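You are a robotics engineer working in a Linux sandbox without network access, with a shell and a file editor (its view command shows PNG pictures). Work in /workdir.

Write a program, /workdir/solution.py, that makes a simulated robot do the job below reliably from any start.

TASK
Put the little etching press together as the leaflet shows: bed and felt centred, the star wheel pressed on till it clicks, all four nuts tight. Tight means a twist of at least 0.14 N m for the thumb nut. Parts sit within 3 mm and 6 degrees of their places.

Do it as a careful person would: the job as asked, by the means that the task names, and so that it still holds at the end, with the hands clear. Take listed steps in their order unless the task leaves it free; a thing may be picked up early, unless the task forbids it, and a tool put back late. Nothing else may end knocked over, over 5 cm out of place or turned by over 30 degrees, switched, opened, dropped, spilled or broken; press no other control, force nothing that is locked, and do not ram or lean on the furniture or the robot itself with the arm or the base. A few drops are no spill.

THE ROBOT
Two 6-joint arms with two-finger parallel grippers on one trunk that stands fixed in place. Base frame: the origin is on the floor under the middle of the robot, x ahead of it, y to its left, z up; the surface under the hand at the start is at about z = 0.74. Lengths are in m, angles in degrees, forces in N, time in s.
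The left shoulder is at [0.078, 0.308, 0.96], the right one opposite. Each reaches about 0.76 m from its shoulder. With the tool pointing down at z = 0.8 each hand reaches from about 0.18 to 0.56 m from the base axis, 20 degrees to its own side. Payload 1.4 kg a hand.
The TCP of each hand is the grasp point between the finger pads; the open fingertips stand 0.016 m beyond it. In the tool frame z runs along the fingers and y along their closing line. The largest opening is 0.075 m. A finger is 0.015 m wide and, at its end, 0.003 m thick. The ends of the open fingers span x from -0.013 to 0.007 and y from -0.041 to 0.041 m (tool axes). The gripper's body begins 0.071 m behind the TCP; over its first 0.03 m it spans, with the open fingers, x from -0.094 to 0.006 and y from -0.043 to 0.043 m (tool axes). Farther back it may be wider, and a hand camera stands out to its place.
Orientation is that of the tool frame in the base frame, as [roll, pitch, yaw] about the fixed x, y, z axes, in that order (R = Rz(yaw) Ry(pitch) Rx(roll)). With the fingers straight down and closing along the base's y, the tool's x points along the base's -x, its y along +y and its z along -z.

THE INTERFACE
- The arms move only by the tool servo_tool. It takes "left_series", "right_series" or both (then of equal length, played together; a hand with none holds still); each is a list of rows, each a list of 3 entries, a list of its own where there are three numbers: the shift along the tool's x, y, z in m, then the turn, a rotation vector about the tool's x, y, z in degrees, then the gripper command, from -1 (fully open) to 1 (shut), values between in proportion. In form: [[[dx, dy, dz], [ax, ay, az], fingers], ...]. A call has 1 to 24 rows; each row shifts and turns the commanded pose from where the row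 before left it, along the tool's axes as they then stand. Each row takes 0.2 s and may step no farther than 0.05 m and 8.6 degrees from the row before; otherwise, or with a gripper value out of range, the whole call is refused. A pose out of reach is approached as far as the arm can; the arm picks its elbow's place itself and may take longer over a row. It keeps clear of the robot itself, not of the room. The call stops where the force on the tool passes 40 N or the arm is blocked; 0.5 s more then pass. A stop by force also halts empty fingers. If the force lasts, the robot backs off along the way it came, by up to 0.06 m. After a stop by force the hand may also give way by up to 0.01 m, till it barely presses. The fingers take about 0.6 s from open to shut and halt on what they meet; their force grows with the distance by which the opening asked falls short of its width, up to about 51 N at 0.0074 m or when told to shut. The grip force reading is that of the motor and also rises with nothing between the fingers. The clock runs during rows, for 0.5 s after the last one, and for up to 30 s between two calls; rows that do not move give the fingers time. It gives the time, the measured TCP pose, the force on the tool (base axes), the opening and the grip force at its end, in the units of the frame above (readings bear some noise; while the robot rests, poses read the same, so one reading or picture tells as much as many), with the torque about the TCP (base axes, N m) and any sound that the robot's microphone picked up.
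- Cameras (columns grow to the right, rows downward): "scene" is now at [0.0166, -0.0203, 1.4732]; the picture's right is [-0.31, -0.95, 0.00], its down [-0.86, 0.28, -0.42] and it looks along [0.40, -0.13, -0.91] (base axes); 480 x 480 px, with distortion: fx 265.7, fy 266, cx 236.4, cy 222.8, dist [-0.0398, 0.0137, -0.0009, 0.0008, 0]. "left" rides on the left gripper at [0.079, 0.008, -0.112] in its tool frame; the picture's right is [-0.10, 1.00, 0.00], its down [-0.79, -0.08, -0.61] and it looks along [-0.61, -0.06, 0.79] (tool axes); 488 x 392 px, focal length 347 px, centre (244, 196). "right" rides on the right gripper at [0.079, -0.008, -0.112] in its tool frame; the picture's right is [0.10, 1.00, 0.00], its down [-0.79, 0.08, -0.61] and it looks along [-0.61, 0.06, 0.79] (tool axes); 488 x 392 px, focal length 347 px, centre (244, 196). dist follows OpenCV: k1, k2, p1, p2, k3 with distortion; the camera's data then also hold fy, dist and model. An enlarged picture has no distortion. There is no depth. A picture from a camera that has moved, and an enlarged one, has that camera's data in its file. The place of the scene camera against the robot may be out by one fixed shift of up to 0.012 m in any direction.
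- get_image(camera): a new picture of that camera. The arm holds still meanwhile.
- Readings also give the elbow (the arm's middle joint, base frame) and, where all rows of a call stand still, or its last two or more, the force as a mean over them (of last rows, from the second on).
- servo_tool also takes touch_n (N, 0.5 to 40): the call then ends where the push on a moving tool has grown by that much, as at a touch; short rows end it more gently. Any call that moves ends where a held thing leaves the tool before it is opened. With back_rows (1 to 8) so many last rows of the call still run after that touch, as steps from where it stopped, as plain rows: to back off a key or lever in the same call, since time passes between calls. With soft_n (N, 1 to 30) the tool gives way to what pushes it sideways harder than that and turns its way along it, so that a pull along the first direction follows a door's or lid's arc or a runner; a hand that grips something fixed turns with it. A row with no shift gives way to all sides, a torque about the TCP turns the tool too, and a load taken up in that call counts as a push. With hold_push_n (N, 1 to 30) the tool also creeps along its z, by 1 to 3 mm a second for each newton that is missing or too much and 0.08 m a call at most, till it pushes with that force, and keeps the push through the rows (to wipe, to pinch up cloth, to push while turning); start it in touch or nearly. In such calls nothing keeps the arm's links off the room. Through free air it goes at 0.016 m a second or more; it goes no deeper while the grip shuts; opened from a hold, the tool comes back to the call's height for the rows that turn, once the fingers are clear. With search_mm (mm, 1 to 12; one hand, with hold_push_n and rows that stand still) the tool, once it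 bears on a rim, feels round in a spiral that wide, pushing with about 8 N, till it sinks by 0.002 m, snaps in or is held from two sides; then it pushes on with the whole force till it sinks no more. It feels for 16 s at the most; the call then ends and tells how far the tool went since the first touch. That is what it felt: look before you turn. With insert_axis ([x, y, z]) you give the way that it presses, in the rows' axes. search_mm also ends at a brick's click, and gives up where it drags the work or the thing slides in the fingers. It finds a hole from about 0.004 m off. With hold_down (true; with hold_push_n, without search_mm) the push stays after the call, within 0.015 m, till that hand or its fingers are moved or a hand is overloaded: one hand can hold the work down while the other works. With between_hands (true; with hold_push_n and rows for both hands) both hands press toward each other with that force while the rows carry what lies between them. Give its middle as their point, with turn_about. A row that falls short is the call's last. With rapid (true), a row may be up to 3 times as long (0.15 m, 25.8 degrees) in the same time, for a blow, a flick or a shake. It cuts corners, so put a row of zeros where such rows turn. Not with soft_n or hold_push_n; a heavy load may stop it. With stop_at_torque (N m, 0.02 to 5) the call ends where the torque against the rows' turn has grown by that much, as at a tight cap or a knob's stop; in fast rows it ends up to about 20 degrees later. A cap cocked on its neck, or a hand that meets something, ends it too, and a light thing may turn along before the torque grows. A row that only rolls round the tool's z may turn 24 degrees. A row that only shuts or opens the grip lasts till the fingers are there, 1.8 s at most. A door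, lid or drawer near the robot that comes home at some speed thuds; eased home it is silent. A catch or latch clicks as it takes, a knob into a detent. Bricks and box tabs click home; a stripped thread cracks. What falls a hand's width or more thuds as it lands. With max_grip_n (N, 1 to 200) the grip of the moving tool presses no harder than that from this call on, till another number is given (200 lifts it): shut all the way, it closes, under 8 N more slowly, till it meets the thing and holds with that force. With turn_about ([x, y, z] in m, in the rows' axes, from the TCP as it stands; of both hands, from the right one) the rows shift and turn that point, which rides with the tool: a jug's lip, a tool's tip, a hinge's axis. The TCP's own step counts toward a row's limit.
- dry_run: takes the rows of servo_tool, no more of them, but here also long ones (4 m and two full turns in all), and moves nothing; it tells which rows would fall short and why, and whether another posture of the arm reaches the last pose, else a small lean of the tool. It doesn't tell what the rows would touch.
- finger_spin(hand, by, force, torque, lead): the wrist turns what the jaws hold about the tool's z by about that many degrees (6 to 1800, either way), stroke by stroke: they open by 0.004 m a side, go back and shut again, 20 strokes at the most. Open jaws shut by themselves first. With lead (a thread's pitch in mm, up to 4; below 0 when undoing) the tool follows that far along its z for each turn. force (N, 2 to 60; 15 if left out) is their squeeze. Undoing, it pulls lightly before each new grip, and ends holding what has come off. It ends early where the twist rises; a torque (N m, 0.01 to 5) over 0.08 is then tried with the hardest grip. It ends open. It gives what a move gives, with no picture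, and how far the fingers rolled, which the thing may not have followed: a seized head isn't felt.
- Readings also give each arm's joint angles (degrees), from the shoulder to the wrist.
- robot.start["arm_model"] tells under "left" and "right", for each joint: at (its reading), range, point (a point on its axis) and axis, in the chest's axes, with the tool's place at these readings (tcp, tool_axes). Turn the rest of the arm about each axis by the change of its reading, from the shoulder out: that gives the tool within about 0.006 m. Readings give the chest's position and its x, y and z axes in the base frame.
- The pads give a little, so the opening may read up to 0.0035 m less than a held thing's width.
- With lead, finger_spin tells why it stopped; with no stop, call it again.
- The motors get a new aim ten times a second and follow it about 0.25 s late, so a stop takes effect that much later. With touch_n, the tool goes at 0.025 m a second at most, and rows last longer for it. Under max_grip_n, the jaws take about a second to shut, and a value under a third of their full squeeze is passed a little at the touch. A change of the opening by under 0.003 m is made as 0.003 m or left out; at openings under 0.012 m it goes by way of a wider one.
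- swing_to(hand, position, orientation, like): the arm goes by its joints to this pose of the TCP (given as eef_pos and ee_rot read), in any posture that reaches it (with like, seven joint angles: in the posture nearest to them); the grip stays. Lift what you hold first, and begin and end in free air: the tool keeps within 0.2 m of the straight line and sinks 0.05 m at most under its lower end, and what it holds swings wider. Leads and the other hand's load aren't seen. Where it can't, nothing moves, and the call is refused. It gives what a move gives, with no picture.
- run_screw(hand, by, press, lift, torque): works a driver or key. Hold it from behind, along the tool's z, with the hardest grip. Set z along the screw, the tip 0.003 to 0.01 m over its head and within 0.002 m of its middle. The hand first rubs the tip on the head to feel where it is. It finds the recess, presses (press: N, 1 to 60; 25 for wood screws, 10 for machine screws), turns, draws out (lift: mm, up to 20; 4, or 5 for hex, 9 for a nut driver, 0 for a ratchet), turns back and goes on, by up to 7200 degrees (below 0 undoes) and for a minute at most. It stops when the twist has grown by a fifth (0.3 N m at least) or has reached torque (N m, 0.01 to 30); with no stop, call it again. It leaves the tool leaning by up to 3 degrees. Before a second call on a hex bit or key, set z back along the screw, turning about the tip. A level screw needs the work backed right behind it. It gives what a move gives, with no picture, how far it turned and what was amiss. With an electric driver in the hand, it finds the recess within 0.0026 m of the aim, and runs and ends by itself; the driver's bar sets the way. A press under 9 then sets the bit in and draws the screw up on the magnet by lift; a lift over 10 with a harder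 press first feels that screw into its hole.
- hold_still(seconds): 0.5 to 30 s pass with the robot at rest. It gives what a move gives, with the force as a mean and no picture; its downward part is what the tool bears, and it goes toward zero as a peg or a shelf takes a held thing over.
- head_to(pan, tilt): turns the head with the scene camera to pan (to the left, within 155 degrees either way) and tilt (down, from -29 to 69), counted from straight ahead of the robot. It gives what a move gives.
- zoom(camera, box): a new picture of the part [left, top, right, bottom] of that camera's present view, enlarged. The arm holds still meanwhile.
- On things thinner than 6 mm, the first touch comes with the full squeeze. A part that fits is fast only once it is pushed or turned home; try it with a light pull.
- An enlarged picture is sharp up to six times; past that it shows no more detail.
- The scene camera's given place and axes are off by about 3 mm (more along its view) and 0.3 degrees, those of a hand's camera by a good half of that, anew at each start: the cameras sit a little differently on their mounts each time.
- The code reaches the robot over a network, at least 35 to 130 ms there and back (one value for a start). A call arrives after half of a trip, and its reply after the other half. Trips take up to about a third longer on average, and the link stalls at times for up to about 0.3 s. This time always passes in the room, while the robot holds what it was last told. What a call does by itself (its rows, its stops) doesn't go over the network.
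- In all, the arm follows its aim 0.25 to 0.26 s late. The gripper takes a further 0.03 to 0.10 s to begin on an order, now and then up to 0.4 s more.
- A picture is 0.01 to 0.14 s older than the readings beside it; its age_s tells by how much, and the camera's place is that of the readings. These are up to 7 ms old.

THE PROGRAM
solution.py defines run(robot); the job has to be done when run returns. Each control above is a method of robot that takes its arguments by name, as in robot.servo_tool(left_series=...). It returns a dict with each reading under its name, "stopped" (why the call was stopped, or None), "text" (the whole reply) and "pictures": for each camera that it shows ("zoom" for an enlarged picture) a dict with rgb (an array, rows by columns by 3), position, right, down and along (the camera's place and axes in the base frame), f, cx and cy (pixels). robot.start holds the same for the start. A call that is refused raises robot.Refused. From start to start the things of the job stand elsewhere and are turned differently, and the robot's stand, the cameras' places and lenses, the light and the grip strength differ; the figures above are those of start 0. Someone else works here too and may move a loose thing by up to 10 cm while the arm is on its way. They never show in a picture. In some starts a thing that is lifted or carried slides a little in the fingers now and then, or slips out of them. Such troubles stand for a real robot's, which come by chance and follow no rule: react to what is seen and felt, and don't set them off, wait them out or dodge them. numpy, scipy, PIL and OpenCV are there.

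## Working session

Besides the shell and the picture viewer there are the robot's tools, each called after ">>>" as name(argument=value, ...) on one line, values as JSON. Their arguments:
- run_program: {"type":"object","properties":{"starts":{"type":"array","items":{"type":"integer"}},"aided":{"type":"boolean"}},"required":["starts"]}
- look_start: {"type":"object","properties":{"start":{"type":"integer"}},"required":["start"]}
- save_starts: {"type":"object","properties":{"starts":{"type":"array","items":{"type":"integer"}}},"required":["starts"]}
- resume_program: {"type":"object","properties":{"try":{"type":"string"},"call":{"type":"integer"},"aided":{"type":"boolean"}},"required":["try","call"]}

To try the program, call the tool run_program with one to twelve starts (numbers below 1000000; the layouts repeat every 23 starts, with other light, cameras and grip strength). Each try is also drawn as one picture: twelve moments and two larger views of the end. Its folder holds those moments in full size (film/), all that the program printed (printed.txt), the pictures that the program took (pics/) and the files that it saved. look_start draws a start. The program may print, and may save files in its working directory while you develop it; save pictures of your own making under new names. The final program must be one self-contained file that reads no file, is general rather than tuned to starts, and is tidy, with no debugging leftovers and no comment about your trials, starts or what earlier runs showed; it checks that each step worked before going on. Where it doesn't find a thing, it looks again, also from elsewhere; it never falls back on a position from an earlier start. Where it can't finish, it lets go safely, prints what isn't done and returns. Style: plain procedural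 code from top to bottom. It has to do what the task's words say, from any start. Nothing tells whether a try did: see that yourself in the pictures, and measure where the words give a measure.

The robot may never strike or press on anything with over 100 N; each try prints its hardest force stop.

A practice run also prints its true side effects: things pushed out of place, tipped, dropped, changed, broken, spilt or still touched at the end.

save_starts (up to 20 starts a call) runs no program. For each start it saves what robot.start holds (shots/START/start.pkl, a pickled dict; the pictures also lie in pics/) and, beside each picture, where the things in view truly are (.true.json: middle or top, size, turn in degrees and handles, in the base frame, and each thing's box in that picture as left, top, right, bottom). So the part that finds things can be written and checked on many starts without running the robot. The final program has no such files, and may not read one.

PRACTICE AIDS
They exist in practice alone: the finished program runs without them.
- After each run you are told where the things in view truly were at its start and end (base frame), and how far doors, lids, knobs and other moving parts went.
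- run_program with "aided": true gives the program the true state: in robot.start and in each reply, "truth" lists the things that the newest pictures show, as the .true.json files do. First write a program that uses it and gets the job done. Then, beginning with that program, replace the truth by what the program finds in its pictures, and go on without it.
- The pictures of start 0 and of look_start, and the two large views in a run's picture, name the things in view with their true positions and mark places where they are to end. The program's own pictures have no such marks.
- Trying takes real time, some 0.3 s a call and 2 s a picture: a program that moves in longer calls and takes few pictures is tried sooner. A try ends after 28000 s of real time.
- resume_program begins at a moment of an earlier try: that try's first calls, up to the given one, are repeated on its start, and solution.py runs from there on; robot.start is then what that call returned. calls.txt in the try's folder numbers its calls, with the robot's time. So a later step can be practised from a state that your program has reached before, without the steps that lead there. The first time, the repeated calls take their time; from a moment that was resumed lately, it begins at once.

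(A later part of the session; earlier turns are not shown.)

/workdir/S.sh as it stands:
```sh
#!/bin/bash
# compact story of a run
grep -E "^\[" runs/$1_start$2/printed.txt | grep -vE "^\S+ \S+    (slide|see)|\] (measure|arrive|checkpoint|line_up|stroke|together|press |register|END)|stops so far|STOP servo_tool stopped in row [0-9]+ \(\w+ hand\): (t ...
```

View /workdir/runs/038_start42/film.png

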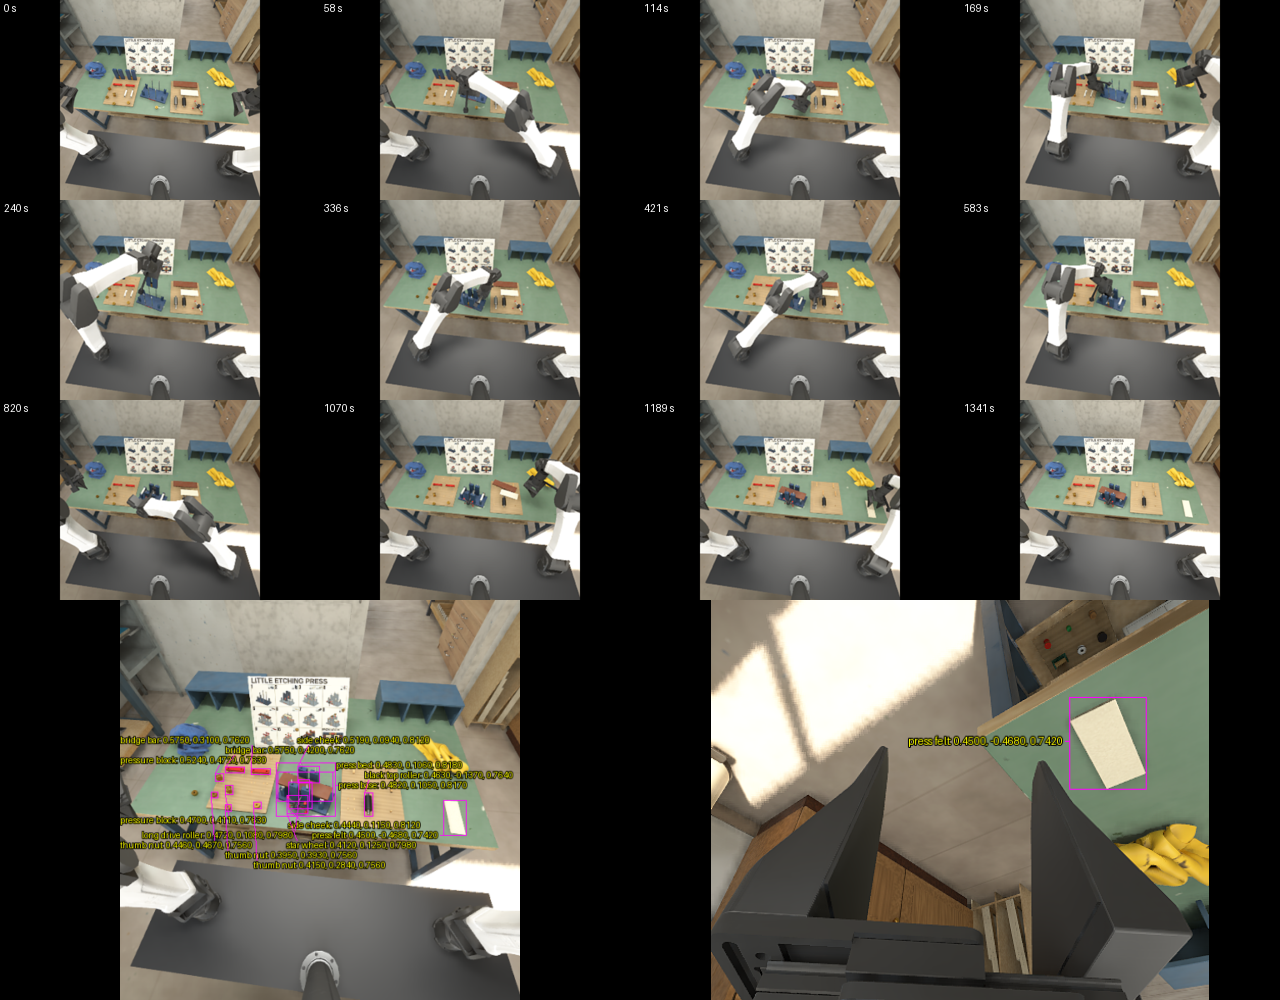

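```bash
cd /workdir; W=150 ./S.sh 038 39 | awk '/493 t865/{n=1} n' | head -30; grep -E "register|see \w+ bed" runs/038_start39/printed.txt | awk -F'[][ ]' '$2>425 && $2<500' | cut -c1-130; ls runs/038_start39 | grep -E "v_04[3-9]"
```

```text
[493 t865] put_down [ 604. -293. 759. 0. -0. 71.] 
[493 t865] set_aside True felt [ 608. -293. 755. -1. 1. 68.] 
[493 t865] set_aside False bed [ 666. -257. 780. 26. -48. -112.] 
[493 t865] draw_nearer False [ 666. -257. 780. 26. -48. -112.] 
[493 t865] set_aside False bed [ 666. -257. 780. 26. -48. -112.] 
[504 t884] grip felt right True cost 59.2 open 53.4 hold [ -63. 0. 15. -180. 0. 0.] lean 1 
[514 t897] put_down [ 610. -294. 756. -1. 1. 68.] 
[514 t897] set_aside True felt [ 613. -295. 755. -1. 1. 65.] 
[514 t897] set_aside False bed [ 665. -257. 780. 26. -48. -112.] 
[514 t897] draw_nearer False [ 665. -257. 780. 26. -48. -112.] 
[514 t897] set_aside False bed [ 665. -257. 780. 26. -48. -112.] 
[524 t913] grip felt right True cost 59.4 open 53.6 hold [ -63. 0. 15. -180. 0. 0.] lean 2 
[534 t926] put_down [ 611. -294. 756. -1. 2. 66.] 
[534 t926] set_aside True felt [ 611. -293. 755. -2. 2. 66.] 
[534 t926] set_aside False bed [ 665. -257. 780. 26. -48. -112.] 
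[534 t926] draw_nearer False [ 665. -257. 780. 26. -48. -112.] 
[534 t926] set_aside False bed [ 665. -257. 780. 26. -48. -112.] 
[545 t946] grip felt right True cost 59.1 open 53.7 hold [ -63. 0. 15. -180. 0. 0.] lean 1 
[555 t963] put_down [ 613. -294. 755. -1. 1. 66.] 
[555 t963] set_aside True felt [ 610. -294. 755. -1. 2. 66.] 
[555 t963] set_aside False bed [ 665. -257. 780. 26. -48. -112.] 
[555 t963] draw_nearer False [ 665. -257. 780. 26. -48. -112.] 
[555 t963] set_aside False bed [ 665. -257. 780. 26. -48. -112.] 
[567 t982] grip felt right True cost 59.0 open 53.4 hold [ -63. 0. 15. -180. 0. 0.] lean 1 
[577 t998] put_down [ 480. -512. 742. 0. 0. 60.] 
[577 t998] set_aside True felt [ 481. -510. 742. -0. 1. 60.] 
[582 t1007] grip bed right False cost 15.7 open 71.4 hold [ 95. -0. 13. 171. -12. -46.] lean 51 
[582 t1007] EXCEPTION
[584 t1015] EXCEPTION
[584 t1015] EXCEPTION
[432 t776]    see right bed True 0.84 n128 s1.5 [-1.4 -2.6 -2.1 -0.5  0.  -0.4] 
[435 t778]    see right bed True 0.79 n206 s1.2 [ 1.5 -0.   0.8 -0.3  0.6  0.1] 
[445 t794] register bed q0.84 [ 700. -271.  758.    0.    0.   76.] 
[448 t794] register bed q0.80 [ 700. -271.  758.    0.    0.   76.] 
[451 t794] register bed q0.74 [ 700. -271.  758.    0.    0.   76.] 
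[454 t794] register bed q0.70 [ 691. -268.  763.   -7.   -6.   76.] 
[458 t809]    see right bed True 0.86 n111 s2.1 [-1.2 -2.9 -4.4 -0.2  0.5  0.3] 
[461 t811]    see right bed True 0.81 n144 s0.8 [ 0.2  1.3  0.9 -0.1  0.4 -0.1] 
[471 t827] register bed q0.76 [ 666. -258.  780.   26.  -48. -112.] 
v_0432_right_bed.jpg
v_0435_right_bed.jpg
v_0458_right_bed.jpg
v_0461_right_bed.jpg
v_0475_right_felt.jpg
v_0478_right_felt.jpg
v_0485_right_felt.jpg
v_0487_right_felt.jpg
v_0493_right_felt.jpg
v_0496_right_felt.jpg
v_0499_right_felt.jpg
```

```bash
cd /workdir; for s in 24 33 34; do echo "=== $s"; W=110 ./S.sh 038 $s "lower True|release|follow_base False|screw |centre|hold_down|heard: snap|better_st" | grep -vE "grip \w+ \w+ True" | head -64; done
```

```text
=== 24
[31 t62] [[42.48 42.61]
[53 t131] put_down [ 384. -620. 747. 0. 0. 150.] 
[53 t131] set_aside True nut [ 384. -619. 748. 1. 1. 150.] cpu5
[88 t200] haul miss [ 6.6 0.5 -0.1 0. -0. -2.1] 
[119 t254] lower False drop 0.0 miss [ -0.7 1.5 -137.4 -0.6 -0.2 -0. ] 
[137 t279] lower False drop 0.0 miss [ 0.3 1.2 -138. -0.5 -0.4 -0.3] 
[308 t539] put_down [ 324. -524. 740. 0. 0. 30.] 
[308 t539] set_aside True wheel [ 324. -525. 741. -1. 1. 30.] 
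[328 t568] put_down [ 480. -560. 740. 0. 0. 0.] 
[328 t568] set_aside True wheel [ 486. -564. 739. -1. 0. -0.] 
[505 t840] lower False drop 6.0 miss [ 1.2 -0.1 -33.1 -8.2 0. 2.3] 
[506 t843] TROUBLE the top has turned too far in the fingers 
[516 t863] put_down [ 324. -560. 755. 0. -10. 0.] 
[547 t914] lower False drop 3.0 miss [-0.8 3.8 -9.9 0.8 0. -0.6] 
[570 t949] lower False drop 3.0 miss [-1.1 3.7 -9.3 1.2 0. -0.5] 
[590 t976] lower False drop 0.0 miss [ -0.8 -3. -15.5 -1.1 0. 0.5] 
[609 t1000] lower False drop 0.0 miss [-1.4 3.5 -9.9 0.9 0. 0.6] 
[629 t1027] lower False drop 0.0 miss [-1.9 3.6 -9.9 1.4 0. -0.4] 
[647 t1050] lower False drop 0.0 miss [ -2.2 -4.1 -15.5 0.2 0. -1.3] 
[667 t1076] lower False drop 0.0 miss [ -2.9 -2.9 -14.6 -0.7 0. 0.4] 
[692 t1118] lower False drop 0.0 miss [-1.2 3.8 -9.7 0.8 0. 0.9] 
[710 t1141] lower False drop 0.0 miss [ -1.4 -2.4 -14.9 -0.1 0. 0.6] 
[730 t1167] lower False drop 0.0 miss [ -0.2 3.2 -10.8 0.2 0. 0.5] 
[749 t1192] lower False drop 3.0 miss [ -0.9 -2.5 -15.6 -0.6 0. -0.3] 
[769 t1218] lower False drop 3.0 miss [ -8. -4.2 -16.7 -1.1 0. -0. ] 
[789 t1244] lower False drop 3.0 miss [ -2.6 2.6 -10.1 0.2 0. -0.5] 
[808 t1268] lower False drop 3.0 miss [ -2.4 2.2 -10.3 0.3 0. -0.7] 
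[809 t1272] TROUBLE the top does not go in 
[819 t1291] put_down [ 324. -524. 755. 0. 0. 0.] 
[849 t1337] lower False drop 0.0 miss [ -0. 1.7 -20.2 0.7 0. -0. ] 
[871 t1371] lower False drop 0.0 miss [ -0.1 1.1 -19.2 1. 0. 0.2] 
[889 t1393] lower False drop 0.0 miss [ -0.3 1.1 -14.6 -0.2 0. -0.2] 
[905 t1411] lower False drop 0.0 miss [ 0.1 2.6 -10.4 0.1 0. 0.1] 
[926 t1439] lower False drop 3.0 miss [ 0.1 2.7 -10.1 0.7 0. 0.3] 
[945 t1464] lower False drop 6.0 miss [ 2. 1.5 -10. 0.1 0. -1.6] 
[966 t1491] lower False drop 3.0 miss [ -0. 2.3 -10.5 0.3 0. 0.1] 
[991 t1532] lower False drop 6.0 miss [ -0. 2.1 -10.4 0.3 0. 0.9] 
[1011 t1559] lower False drop 6.0 miss [ -6.6 0.9 -14.9 -0.6 0. -1. ] 
[1031 t1585] lower False drop 6.0 miss [ -6.2 1.4 -13.2 -0.4 0. -0.7] 
[1051 t1612] lower False drop 6.0 miss [ -2.3 -4.6 -17.4 -1.3 0. -0. ] 
[1073 t1639] lower False drop 6.0 miss [ -6.7 1.6 -12.2 -0.4 0. -0.7] 
[1093 t1666] lower False drop 6.0 miss [ -6.7 1.5 -12. -0.4 0. -0.5] 
[1113 t1692] lower False drop 6.0 miss [ -2.3 -4.3 -17.2 -0.8 0. 0. ] 
[1114 t1696] TROUBLE the top does not go in 
[1123 t1714] put_down [ 468. -560. 755. 0. 0. 0.] 
[1153 t1765] lower False drop 3.0 miss [ 0.4 -0.7 -31.4 -11.4 0. 0.3] 
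[1154 t1768] TROUBLE the top has turned too far in the fingers 
[1164 t1788] put_down [ 324. -524. 755. 0. 0. 30.] 
[1194 t1836] lower False drop 3.0 miss [ -0. 2.1 -22.1 0.3 0. -0.1] 
[1217 t1872] lower False drop 0.0 miss [ -0. 1.3 -21.9 -0.4 0. 0.6] 
[1234 t1892] lower False drop 3.0 miss [ -0.6 0.7 -19.7 -1.4 0. -0.1] 
[1253 t1916] lower False drop 6.0 miss [ -0.2 0.6 -20.2 0.7 0. 0.3] 
[1269 t1934] lower False drop 6.0 miss [ -0.3 0.8 -16.4 -0.1 0. -0.1] 
[1292 t1959] lower False drop 3.0 miss [ -1.5 1.6 -10.5 1.1 0. -1.4] 
[1311 t1982] lower False drop 3.0 miss [ 3. 1.8 -9.2 1.2 0. 1.2] 
[1334 t2019] lower False drop 0.0 miss [-1.4 1.3 -9.3 0.7 0. -0.5] 
[1353 t2044] lower False drop 0.0 miss [-1.6 1. -9.6 0.2 0. -0.4] 
[1369 t2063] lower False drop 0.0 miss [ 0.6 0.6 -10. 0.3 0. -0. ] 
[1389 t2090] lower False drop 0.0 miss [-0.1 0.2 -9.3 1.7 0. -1.1] 
[1406 t2110] lower False drop 0.0 miss [-0.7 0.4 -9.7 0.9 0. -0.1] 
[1426 t2137] lower False drop 0.0 miss [ 1.3 -0.4 -9.7 -0.2 0. -4.5] 
[1445 t2160] lower False drop 3.0 miss [-1.9 0.7 -9.3 0.3 0. 0.1] 
[1446 t2163] TROUBLE the top does not go in 
[1456 t2182] put_down [ 324. -524. 755. 0. 0. 120.] 
=== 33
[31 t64] [[109.09 109.09]
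[50 t132] put_down [ 432. -608. 747. 0. 0. 90.] 
[50 t132] set_aside True nut [ 431. -607. 748. -0. 1. 90.] cpu4
[85 t202] haul miss [ 7.3 -2.2 -0.2 0. -0. -0.1] 
[122 t266] haul miss [ 6.1 2.4 -0.1 0. -0. -0.6] 
[157 t324] haul miss [ 3.9 1.5 -0.1 -0. -0. -0.6] 
[191 t381] haul miss [ 5.4 -0. -0.1 -0. -0. 0.2] 
[226 t439] haul miss [ 5.6 0.3 -0.1 -0. -0. -0.3] 
[260 t496] haul miss [ 4.5 1.6 -0.1 0. -0. -0.3] 
[294 t552] haul miss [ 5.6 -1.2 -0. -0. -0. -0. ] 
[327 t607] haul miss [ 4.2 -0. -0.1 0. -0. -0.7] 
[364 t669] haul miss [ 4.1 1.7 -0.1 0. -0. -0.4] 
[554 t986] put_down [ 504. -524. 740. 0. 0. 0.] 
[554 t986] set_aside True wheel [ 506. -523. 742. -1. 0. 0.] 
[569 t1022] TEXT right hand out of reach, approached as far as the arm can: row 12 (row 12: the arm would meet
[570 t1023] TEXT right hand out of reach, approached as far as the arm can: row 1 (row 1: the arm would meet t
[617 t1097] set_aside False bed [ 649. -314. 761. -0. -0. 90.] 
[630 t1124] draw_nearer True [ 620. -324. 760. -3. -0. 124.] 
[660 t1179] lower False drop 2.0 miss [ 6.1 -4.5 -55. -1.1 -1.3 -5. ] 
[684 t1217] lower False drop 2.0 miss [ 8.1 -4. -57. -1. -2.9 -5.2] 
[743 t1297] put_down [ 557. -353. 760. 0. 1. 98.] 
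[746 t1302] grip felt right False cost 26.6 open 62.5 hold [ 59. -0. 12. -166. -12. 60.] lean 38 
[746 t1302] set_aside False felt [ 557. -353. 765. 9. 9. 99.] 
[746 t1302] draw_nearer False [ 557. -353. 765. 9. 9. 99.] 
[746 t1302] set_aside False felt [ 557. -353. 765. 9. 9. 99.] 
[765 t1338] put_down [ 432. -512. 755. 0. 0. 0.] 
[765 t1338] set_aside True top [ 430. -513. 755. -2. -0. -0.] 
[765 t1338] set_aside False felt [ 557. -353. 765. 9. 9. 99.] 
[765 t1338] draw_nearer False [ 557. -353. 765. 9. 9. 99.] 
[765 t1338] set_aside False felt [ 557. -353. 765. 9. 9. 99.] 
[765 t1338] TROUBLE no way to take the felt 
[839 t1463] lower False drop 0.0 miss [ 0. -2.9 -22.5 -0.9 0. -0.3] 
[861 t1498] lower False drop 0.0 miss [ 0.1 -2.7 -22.4 -0.9 0. 0.1] 
[877 t1516] lower False drop 0.0 miss [ 0.7 -2.1 -23. -0.8 0. 0.9] 
[893 t1533] lower False drop 3.0 miss [ 1.3 -1.9 -22.1 -0.8 0. 1.1] 
[909 t1551] lower False drop 3.0 miss [ 1. -1.7 -22.3 -0.6 0. 1. ] 
[925 t1570] lower False drop 3.0 miss [ 1.1 -1.6 -21.9 -0.5 0. 1. ] 
[943 t1593] lower False drop 3.0 miss [ 1.1 -1.6 -21.8 -0.7 0. 1. ] 
[966 t1632] lower False drop 3.0 miss [ 1. -1.5 -21.6 -0.4 0. 0.8] 
[983 t1652] lower False drop 3.0 miss [ 0.6 -1.5 -22.1 -0.5 0. 0.7] 
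[1000 t1673] lower False drop 3.0 miss [ -2. 1.7 -25.7 -0.3 0. 0.7] 
[1017 t1706] STOP stopped in row 10 (right hand): it sank and bears again, or is held from two sides
[1017 t1706] TEXT the right tool went since the first touch: [0.0006, 0.0024, -0.0117]
[1017 t1706] push_in stopped in row 10 (right hand): it sank and bears again, or (8,) F [-2. -0.34 5.16] T [-0
[1023 t1710] lower False drop 3.0 miss [ 0.4 -1.5 -23.5 0.4 0. 3.4] 
[1042 t1732] lower False drop 3.0 miss [ -1.4 0.5 -25.6 -0.4 0. 0.9] 
[1062 t1755] lower False drop 3.0 miss [ -1.3 -0.2 -24.9 -0.3 0. 1. ] 
[1082 t1779] lower False drop 3.0 miss [ -0.7 -2.2 -25.4 -0.6 0. 1.8] 
[1083 t1782] TROUBLE the top does not go in 
[1093 t1803] put_down [ 492. -536. 755. 0. 0. 120.] 
[1117 t1846] lower False drop 6.0 miss [ 0.6 1. -35.2 6.1 0. -2.2] 
[1118 t1848] TROUBLE the top has turned too far in the fingers 
[1128 t1868] put_down [ 492. -536. 755. 0. 0. 0.] 
[1153 t1914] lower False drop 6.0 miss [ -0.3 1.5 -35.4 4.5 0. -0.1] 
[1171 t1948] lower False drop 6.0 miss [ -0. -1.4 -36. -0.8 0. 0.6] 
[1219 t2024] lower False drop 0.0 miss [-0.7 -2.4 -8.8 -0.2 1.4 -0.7] 
[1324 t2192] put_down [516. 448. 748. 52. 91. 91.] 
[1324 t2192] set_aside True bridge [514. 449. 747. 53. 91. 91.] 
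[1347 t2232] put_down [468. 388. 749. 36. 36. 85.] 
[1347 t2232] set_aside True bridge [476. 390. 744. -1. -2. 90.] 
[1406 t2333] pull 0.7 [3.4 1.8 2.7] [ 0.2 -0.1 0.6 -0.3 0.5 -0.3]
[1440 t2386] lower False drop 6.5 miss [ -0.7 -2. -10.8 -1.4 0. 0. ] 
[1458 t2419] pull 0.3 [-1.3 1.6 -0.8] [-0.1 -0.2 0.2 -0. 0.2 -0.6]
[1497 t2476] pull 6.9 [-4.6 2.2 -2.8] [ 0.3 -0.2 6.9 -0.2 -0.3 -0. ]
=== 34
[34 t57] [[ 0. 0. ]
[58 t133] put_down [468. 532. 747. 0. 0. 120.] 
[58 t133] set_aside True nut [466. 533. 747. 0. -0. 120.] cpu5
[91 t192] haul miss [ 9.5 -5.6 -0.2 -0. -0. -1.5] 
[128 t264] haul miss [ 3.4 3.8 -0. -0. 0. -0.3] 
[154 t306] lower False drop 0.0 miss [ 0.7 0. -137.1 0.5 0.1 0.2] 
[173 t338] lower False drop 0.0 miss [ 0.5 -0.1 -138.2 0.7 0.3 -0. ] 
[186 t351] lower False drop 0.0 miss [ 1. -2.4 -138.1 0.2 0.3 -0.6] 
[200 t366] lower False drop 0.0 miss [ 1. -0.6 -138.1 0.2 0.3 -1. ] 
[350 t602] lower False drop 38.0 miss [ 5. 0.5 -74.3 0.4 0. 1.3] 
[367 t622] lower False drop 30.0 miss [ -1.3 -0.6 -77.9 5.2 0. 2.3] 
[368 t625] TROUBLE the drive has turned too far in the fingers 
[377 t644] put_down [ 438. -450. 755. 0. 0. 150.] 
[410 t709] lower False drop 38.0 miss [ -0.9 0.5 -80. 0.6 0. 0.4] 
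[428 t729] lower False drop 26.0 miss [ -3.1 -1.1 -77.8 4.9 0. 3.3] 
[429 t732] TROUBLE the drive has turned too far in the fingers 
[439 t750] put_down [ 456. -440. 755. 0. 0. 180.] 
[469 t808] lower False drop 38.0 miss [ -0.6 1. -80.7 0.5 0. 0. ] 
[484 t826] lower False drop 38.0 miss [ -0.6 0.5 -80.6 0.1 0. 0.2] 
[532 t898] lower False drop 0.0 miss [ 1.4 12.5 -0.9 0. 0. 1.5] 
[551 t941] STOP stopped in row 10 (right hand): it sank and bears again, or is held from two sides
[551 t941] TEXT the right tool went since the first touch: [-0.003, 0.009, 0.0046]
[551 t941] push_in stopped in row 10 (right hand): it sank and bears again, or (8,) F [ 3.19 -7.79 -0.43] T [0
[586 t994] set_aside False bed [ 636. -225. 762. -0. 0. 89.] 
[598 t1016] draw_nearer True [ 610. -223. 761. -0. 1. 64.] 
[617 t1045] grip bed right False cost 36.1 open 63.8 hold [ -6. -0. 14. 177. 0. 31.] lean 21 
[617 t1045] set_aside True bed [ 619. -221. 760. -0. 0. 68.] 
[620 t1049] grip bed right False cost 38.4 open 60.9 hold [ -6. 0. 14. 177. -0. 31.] lean 20 
[620 t1049] set_aside True bed [ 641. -229. 761. -0. 0. 68.] 
[734 t1238] lower False drop 3.0 miss [ -1.7 -1.3 -35.9 -0.7 0. 0.6] 
[818 t1370] lower False drop 0.0 miss [ 1.4 -2. -17.1 0.4 0.3 -0.1] 
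[863 t1448] put_down [420. 616. 745. 0. 0. 120.] 
[915 t1524] put_down [396. 568. 749. 119. -69. -29.] 
[915 t1524] set_aside True bridge [ 398. 570. 744. -156. 89. -2.] 
[940 t1564] lower False drop 0.0 miss [ 1.1 -1.4 -16.9 0.4 0.3 0.4] 
[960 t1597] lower False drop 0.0 miss [ -1.8 0.3 -13.3 0.3 0.6 0.3] 
[973 t1611] lower False drop 0.0 miss [ 0.3 -2.1 -17. 0.6 0.2 0. ] 
[987 t1627] lower False drop 0.0 miss [ -0.7 2.3 -17.2 0.9 0.6 -0.1] 
[1032 t1691] pull 0.1 [ 5.4 -1.2 3.1] [-0.2 -0.2 0.1 0.2 0.2 -0.3]
[1065 t1741] pull 0.2 [ 5.5 -3.2 2.7] [-0.2 -0.1 0.2 0.1 0.3 -0.7]
[1098 t1789] pull 0.3 [ 1. 1.2 -2.4] [-0.3 -1.1 0.3 -0.2 0.2 -0.5]
[1129 t1837] pull 0.3 [ 4. -2. 4.2] [ 0.3 0. 0.3 0. 0.2 -0.7]
[1815 t3229] cpu 243 rss 536
```

```bash
cd /workdir; ls; wc -l src/*; ls runs | tail -30
```

```text
L.sh
S.sh
build.py
dev
ed.py
lint.py
mon.sh
mont.py
pics
runs
shots
solution.py
src
src_033
src_037
start0
   214 src/10_geometry.py
   116 src/20_parts.py
    66 src/30_arm.py
   184 src/40_filter.py
   246 src/50_vision.py
   374 src/55_find.py
   310 src/60_motion.py
   203 src/65_survey.py
   251 src/70_grasp.py
   189 src/72_stance.py
   253 src/75_skills.py
   151 src/80_base.py
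   251 src/85_seat.py
   265 src/87_fasten.py
    64 src/90_job.py
  3137 total
031_start1
031_start12
032_start12
033_start0
033_start12
033_start13
033_start17
033_start9
034_start0
034_start15
034_start2
034_start4
034_start5
034_start6
034_start8
034_start9
035_start6
036_start0
037_start18
037_start20
037_start21
037_start22
037_start23
037_start30
038_start24
038_start26
038_start33
038_start34
038_start39
038_start42
```

```bash
cd /workdir; cat src/70*
```

```text
# ---------------------------------------------------------------- choosing grasps

# How far out from its seat a part first meets the press, and how far out it may be let go.
ENTRY = dict(cheek=139, guide=13, drive=85, bed=55, felt=45, top=40, block=19, bridge=18, nut=8, wheel=13)
DROPS = dict(drive=(0, 18, 22, 26, 30, 34, 38), top=(0, 3, 6), felt=(0, 2, 4), bed=(0, 2), block=(0, 3, 6), guide=(0, 3, 6), nut=(6.5,))
SKEWS = np.array([(0, 0), (8, 0), (-8, 0), (0, 8), (0, -8), (7, 7), (7, -7), (-7, 7), (-7, -7), (16, 0), (-16, 0)])


def sites(kind):
    """Where a part may be pinched, but for its symmetries: the middle, the closing line, the width and a cost."""
    if kind == 'base':
        return [([78, y * s, z], axis, width, 0) for s in SIGNS for z in (48, 56)
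                for y, axis, width in ((35, Y, 9.8), (35, X, 17), (39, X, 17))]
    if kind == 'cheek':
        return [([22.75, 0, z], X, 32.5, 0) for z in (104, 98)] + [([18, 0, z], Y, 16, 2) for z in (100, 60)]
    if kind in ROLLERS:
        return [([0, y, 0], X, 14 if kind == 'guide' else 30, abs(y) / 10)
                for y in dict(guide=(0, 8, 19), top=(0, 8), drive=(0, 8, -8))[kind]]
    if kind == 'wheel':
        return [([0, 0, z], unit([1, 1, 0]), 22, abs(z - 26) / 3) for z in (28, 26)]
    if kind in LAYERS:
        half = SHAPES[kind].high
        return [([x, 0, 0], Y, 2 * half[1], x / 30) for x in (0, 50, 56, 62, 75, 88) if x < half[0] - 7]
    if kind == 'bridge':
        return [([x, 0, z], Y, 16, x / 8 + z / 2) for x in (0, 12) for z in (0, 2)] + [([0, y, 0], Z, 10, 1) for y in (0, 4)]
    if kind == 'block':
        return [([x, 0, z], Y, 23, x / 4 + abs(z - 6) / 6) for x in (0, 4) for z in (9, 5, 0)] + \
            [([0, y, z], X, 20, 2) for y in (0, 9) for z in (10, 5, 0)] + [([0, 0, 0], Z, 28, 1)]
    return [([0, 0, z], turn(Z, 15)[:3, 0], 23.2, abs(z - 2) / 3) for z in (2, 4)]


@functools.cache
def grasps(kind):
    """The poses of the tool in a part's frame with which it can be held, with their depths, widths and costs."""
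    found = []
    for centre, axis, width, cost in sites(kind):
        a = across(axis)[0]
        around = frame(np.array(centre, float), a, axis, np.cross(a, axis)) @ turn(Y, np.arange(0, 360, 10))
        around = np.concatenate([around, around @ turn(Z, 180)])
        around = around[around[:, 2, 2] < 0] if kind in ROLLERS else around
        for depth, shallowness in ((15, 6), (12, 1.2), (8, 0), (2, 0.2)):
            tools = around @ shift([0.4 * (16 - depth) - 1, 0, -depth])
            free = apart(gripper_shape(round(width + 6)), tools, SHAPES[kind], np.eye(4), 3) > 1.8
            found += [(tool, depth, width, cost + shallowness) for tool in tools[free]]
    return Record(**dict(zip(('poses', 'depths', 'widths', 'costs'), map(np.array, zip(*found)))))


def symmetries(kind, fine=False):
    """All turns of a part that leave it as it is; with fine, all after which it sits in its seat just as well."""
    if kind in ROLLERS:
        spins = turn(Y, np.arange(0, 360, 10))
        return spins if kind == 'drive' else np.concatenate([spins, turn(Z, 180) @ spins])
    if kind == 'nut' or kind == 'wheel' and fine:
        return turn(Z, np.arange(0, 360, 15 if fine else 30))
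    return twins(kind, np.eye(4), None)


def way_out(kind):
    """The direction in which a part comes off the press, in the base's frame."""
    return -Y if kind == 'wheel' else Z


def reach_cost(arm, tools, moves=()):
    """A cost for tool poses (infinite if they are out of reach) that also have to be reached after the moves."""
    lean = angle_between(tools[..., :3, 2], -Z)
    margin = np.zeros(lean.shape)
    near = lean < 80
    for move in [0 * Z, *moves]:
        if near.any():
            now = leeway(arm, shift(np.broadcast_to(move, lean.shape + (3,))[near]) @ tools[near])
            margin[near] = np.where(margin[near] > 0, np.minimum(margin[near], now), now)
            near = margin > 2
    cost = 0.03 * (16 - margin).clip(0) ** 2 + 0.4 * (7 - margin).clip(0) ** 2 + (lean / 35) ** 2
    return np.where(near, cost, np.inf)


def room_cost(tools, widths, things, moves):
    """A cost for how near the open gripper comes to things at these poses and after the moves."""
    cost = np.zeros(len(tools))
    for width in np.unique(widths.round()):
        some = np.flatnonzero(widths.round() == width)
        shape = gripper_shape(int(min(width + 7, WIDEST)))
        room = clearance(shape, tools[some], things, 7)
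        for move in moves:
            free = room > 1
            room[free] = np.minimum(room[free], clearance(shape, shift(move) @ tools[some[free]], things, 7))
        cost[some] = np.where(room > 1, 0.25 * (7 - room) ** 2, np.inf)
    return cost


def fingertips(tools, widths):
    """The corners of the open fingers' ends."""
    return np.stack([spot(tools, [x, 0, 16]) + s * (np.asarray(widths)[..., None] / 2 + 5) * tools[..., :3, 1]
                     for x in (-5, 7) for s in SIGNS])


def ground_cost(tools, widths):
    """A cost for how near the gripper comes to the ground, and its fingertips to where they have met something unseen."""
    tips = fingertips(tools, widths)
    floor = ground(tips)
    bulges = tools[..., 2, :] @ np.array([[x, s * y, z, 1] for x, y, z in BULGES for s in SIGNS]).T
    room = np.minimum((tips[..., 2] - floor).min(0), bulges.min(-1) - floor.min(0))
    bumps = sum(3 * np.exp(-(norm(tips - bump) / 9) ** 2).sum(0) for bump in world.bumps)
    return np.where(room > 0.8, 0.25 * (7 - room).clip(0) ** 2 + bumps, np.inf)


def cheapest(costs, count):
    """The indices of so many of the least finite costs."""
    order = np.argsort(costs, axis=None, kind='stable')[:count]
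    return order[np.isfinite(costs.flat[order])]


def picks(arm, part, T, costs, enough=12):
    """The best ways to take a part that lies at T, with these costs for its grasps; skewed ones if need be."""
    options, things, found = grasps(part.kind), obstacles(arm, [part]), []
    usable = np.flatnonzero(np.isfinite(costs))
    pivots = shift(options.depths[usable, None] * Z)
    for skews in (SKEWS[:1], SKEWS[1:] if part.kind not in ROLLERS + ('base', 'cheek') else SKEWS[:0]):
        if not len(usable) or not len(skews) or found and min(pick.own for pick in found) < 9:
            break
        square = symmetries(part.kind)[:, None] @ options.poses[usable]
        holds = square @ pivots @ turn(np.c_[skews[:, 0], 0 * skews[:, 0], skews[:, 1]])[:, None, None] @ inverse(pivots)
        skew, _, which = np.indices(holds.shape[:3]).reshape(3, -1)
        holds, square = holds.reshape(-1, 4, 4), np.broadcast_to(square, holds.shape).reshape(-1, 4, 4)
        widths = options.widths[usable[which]] + norm(skews[skew]) / 2
        own = reach_cost(arm, T @ holds, [30 * Z]) + norm(skews[skew]) / 3
        own[options.depths[usable[which]] + widths / 2 * np.sin(np.abs(skews[skew, 0]) * RAD) > 15.5] = np.inf
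        rough = own + costs[usable[which]] + ground_cost(T @ holds, widths)
        count = len(found)
        for batch in np.array_split(cheapest(rough, 1200), 12):
            room = room_cost(T @ holds[batch], widths[batch], things, [15 * Z, 35 * Z])
            for i, extra in zip(batch, room):
                if extra < np.inf and apart(gripper_shape(round(widths[i] + 6)), shift(np.arange(0, 91, 6)[:, None] * Z)
                                            @ T @ holds[i], part.shape, T, 3).min() > 0.8:
                    found.append(Record(cost=own[i] + costs[usable[which[i]]] + extra, own=own[i] + extra, arm=arm,
                                        index=usable[which[i]], hold=holds[i], square=square[i], span=widths[i],
                                        width=options.widths[usable[which[i]]]))
            if len(found) >= count + enough:
                break
    return sorted(found, key=lambda pick: pick.cost)


def entry_cost(kind, tools, widths, things, out):
    """The costs of the room that the gripper has on its way to these poses at a seat, and the heights to let go at."""
    costs, drops = np.full(len(tools), np.inf), np.zeros(len(tools))
    todo = np.arange(len(tools))
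    for drop in DROPS.get(kind, [0]):
        moves = [(ENTRY[kind] + 15 - drop) * share * out for share in (0.3, 0.65, 1)]
        cost = room_cost(shift(drop * out) @ tools[todo], widths[todo], things, moves) + drop / 3
        better = cost < costs[todo]
        costs[todo[better]], drops[todo[better]] = cost[better], drop
        todo = todo[costs[todo] > drop / 3 + 2]
    return costs, drops


@functools.cache
def ways(kind, number):
    """The poses of the tool in the base's frame that bring a part to a seat, with their grasps and costs."""
    B, options = shift((TABLE + FEET) * Z), grasps(kind)
    order = list(SEATS)
    things = [(SHAPES['base'], B), (make_shape([box(-400, 400, -400, 400, 0, BOARD + 6)], 400), shift(TABLE * Z))]
    things += [(SWEPT_WHEEL if other_kind == 'wheel' else SHAPES[other_kind], B @ seat)
               for other_kind in order[:order.index(kind) + 1] for i, seat in enumerate(SEATS[other_kind])
               if (other_kind, i) != (kind, number)]
    tools = (SEATS[kind][number] @ symmetries(kind, True))[:, None] @ options.poses
    steep = tools[..., 2, 2] < -dict(nut=0.76, wheel=0.4).get(kind, 0.55)
    tools, index = tools[steep], np.nonzero(steep)[1]
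    costs = entry_cost(kind, B @ tools, options.widths[index], things, way_out(kind))[0]
    good = np.isfinite(costs)
    return Record(tools=tools[good], index=index[good], costs=costs[good])


def about_rod(tools, angle):
    """Poses of the tool at a nut, in the base's frame, turned clockwise about the nut's rod."""
    rods = shift(np.sign(spot(tools)) * [*RODS[0], 0])
    return rods @ turn(Z, -np.asarray(angle)) @ inverse(rods) @ tools


def push_lead(arm, u, B):
    """By how many degrees for each newton the joints' aims have to lead, to push the wheel along its shaft."""
    hub, way = spot(B, spot(SEATS['wheel'][0])), B[..., :3, 1]
    torques = [(np.cross(hub - spot(T), way) * (T[..., :3, :3] @ axis)).sum(-1) for T, axis in zip(links(arm, u), JOINT_AXES)]
    return np.stack(torques, -1) / 1000 / STIFFNESS


def work_cost(arm, kind, B, tools, stroke=60):
    """A cost for reaching these poses of the tool at a seat, with the base at B, and for pushing or turning there."""
    out = (B[..., :3, :3] @ way_out(kind)) * (ENTRY[kind] + 20)
    if kind == 'nut':
        return sum(reach_cost(arm, B @ about_rod(tools, stroke * share), [out]) for share in (0, 0.5, 1))
    costs = reach_cost(arm, B @ tools, [out])
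    near = np.isfinite(costs)
    if kind == 'wheel' and near.any():
        u = solve(arm, (B @ tools)[near])
        lead = 32 * push_lead(arm, u, np.broadcast_to(B, near.shape + (4, 4))[near])
        costs[near] += (norm(lead) / 10) ** 2 + (3 - leeway(arm, forward(arm, u + lead))).clip(0)
        bracing = zip(np.moveaxis(brace_costs(other(arm), B), -1, 0), crowding(tools))
        costs += functools.reduce(np.minimum, (reach + crowd for reach, crowd in bracing), 35)
    return costs


def seat_costs(arm, kind, number, B):
    """For each grasp, the cost of taking a part to a seat with it."""
    way, costs = ways(kind, number), np.full(len(grasps(kind).costs), np.inf)
    np.minimum.at(costs, way.index, way.costs + work_cost(arm, kind, B, way.tools))
    return costs + grasps(kind).costs


def seat_plan(arm, part, number, hold, width):
    """The best turn in its seat for a part that is held so, and the height to let go at; or None."""
    B, seats = where(world.base), SEATS[part.kind][number] @ symmetries(part.kind, True)
    costs = work_cost(arm, part.kind, B, seats @ hold)
    near = cheapest(costs, 40)
    room, drops = entry_cost(part.kind, B @ seats[near] @ hold, np.full(len(near), width), obstacles(arm, [part]),
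                             B[:3, :3] @ way_out(part.kind))
    for i in cheapest(costs[near] + room, 1):
        return Record(number=number, seat=seats[near[i]], drop=drops[i], cost=costs[near[i]] + room[i])


def direct_picks(part, number, T):
    """The ways to take a part from the pose T straight to a seat, the best first."""
    found = [pick for arm in world.arms for pick in picks(arm, part, T, seat_costs(arm, part.kind, number, where(world.base)))]
    return sorted(found, key=lambda pick: pick.cost)


@functools.cache
def braces():
    """The poses of the tool, in the base's frame, whose shut fingers hold the press down by a cheek; and their costs."""
    B = shift((TABLE + FEET) * Z)
    x, y, against, aside, heading = np.array(list(itertools.product(
        (-15.5, 15.5), (-38, 38), (-15, 0, 15, 30), (-25, -12, 0, 12, 25), range(0, 360, 45)))).T
    tools = (shift(np.c_[x, y, 124 + 0 * x]) @ turn(X, -against) @ turn(Y, aside) @ pointing(heading)
             @ shift([-1, 0, -16]))
    things = [(SHAPES['base'], B)] + [(SHAPES['cheek'], B @ seat) for seat in SEATS['cheek']]
    costs = room_cost(B @ shift(8 * Z) @ tools, np.full(len(tools), -7), things, [20 * Z, 45 * Z]) / 2
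    costs += (against / 25) ** 2 + (aside / 17) ** 2 + 2 * (against < 0)
    return Record(tools=tools[costs < 6], costs=costs[costs < 6])


def crowding(tools):
    """For each brace and each of these poses of the hand at the wheel, a cost for how near the two hands come."""
    centres, radii = np.array([[90, 0, -128], [-40, 0, -80], [-44, 0, -170], [0, 0, -25]]), np.array([32, 60, 50, 28])
    ways_across = apply(braces().tools, centres)[:, None, :, None] - apply(tools, centres)[:, None]
    return (25 - (norm(ways_across) - radii - radii[:, None]).min((2, 3))).clip(0) ** 2 / 60


def brace_costs(arm, B):
    """For each brace, the cost of reaching it with the base at B."""
    return reach_cost(arm, B[..., None, :, :] @ braces().tools, [40 * Z]) + braces().costs
```

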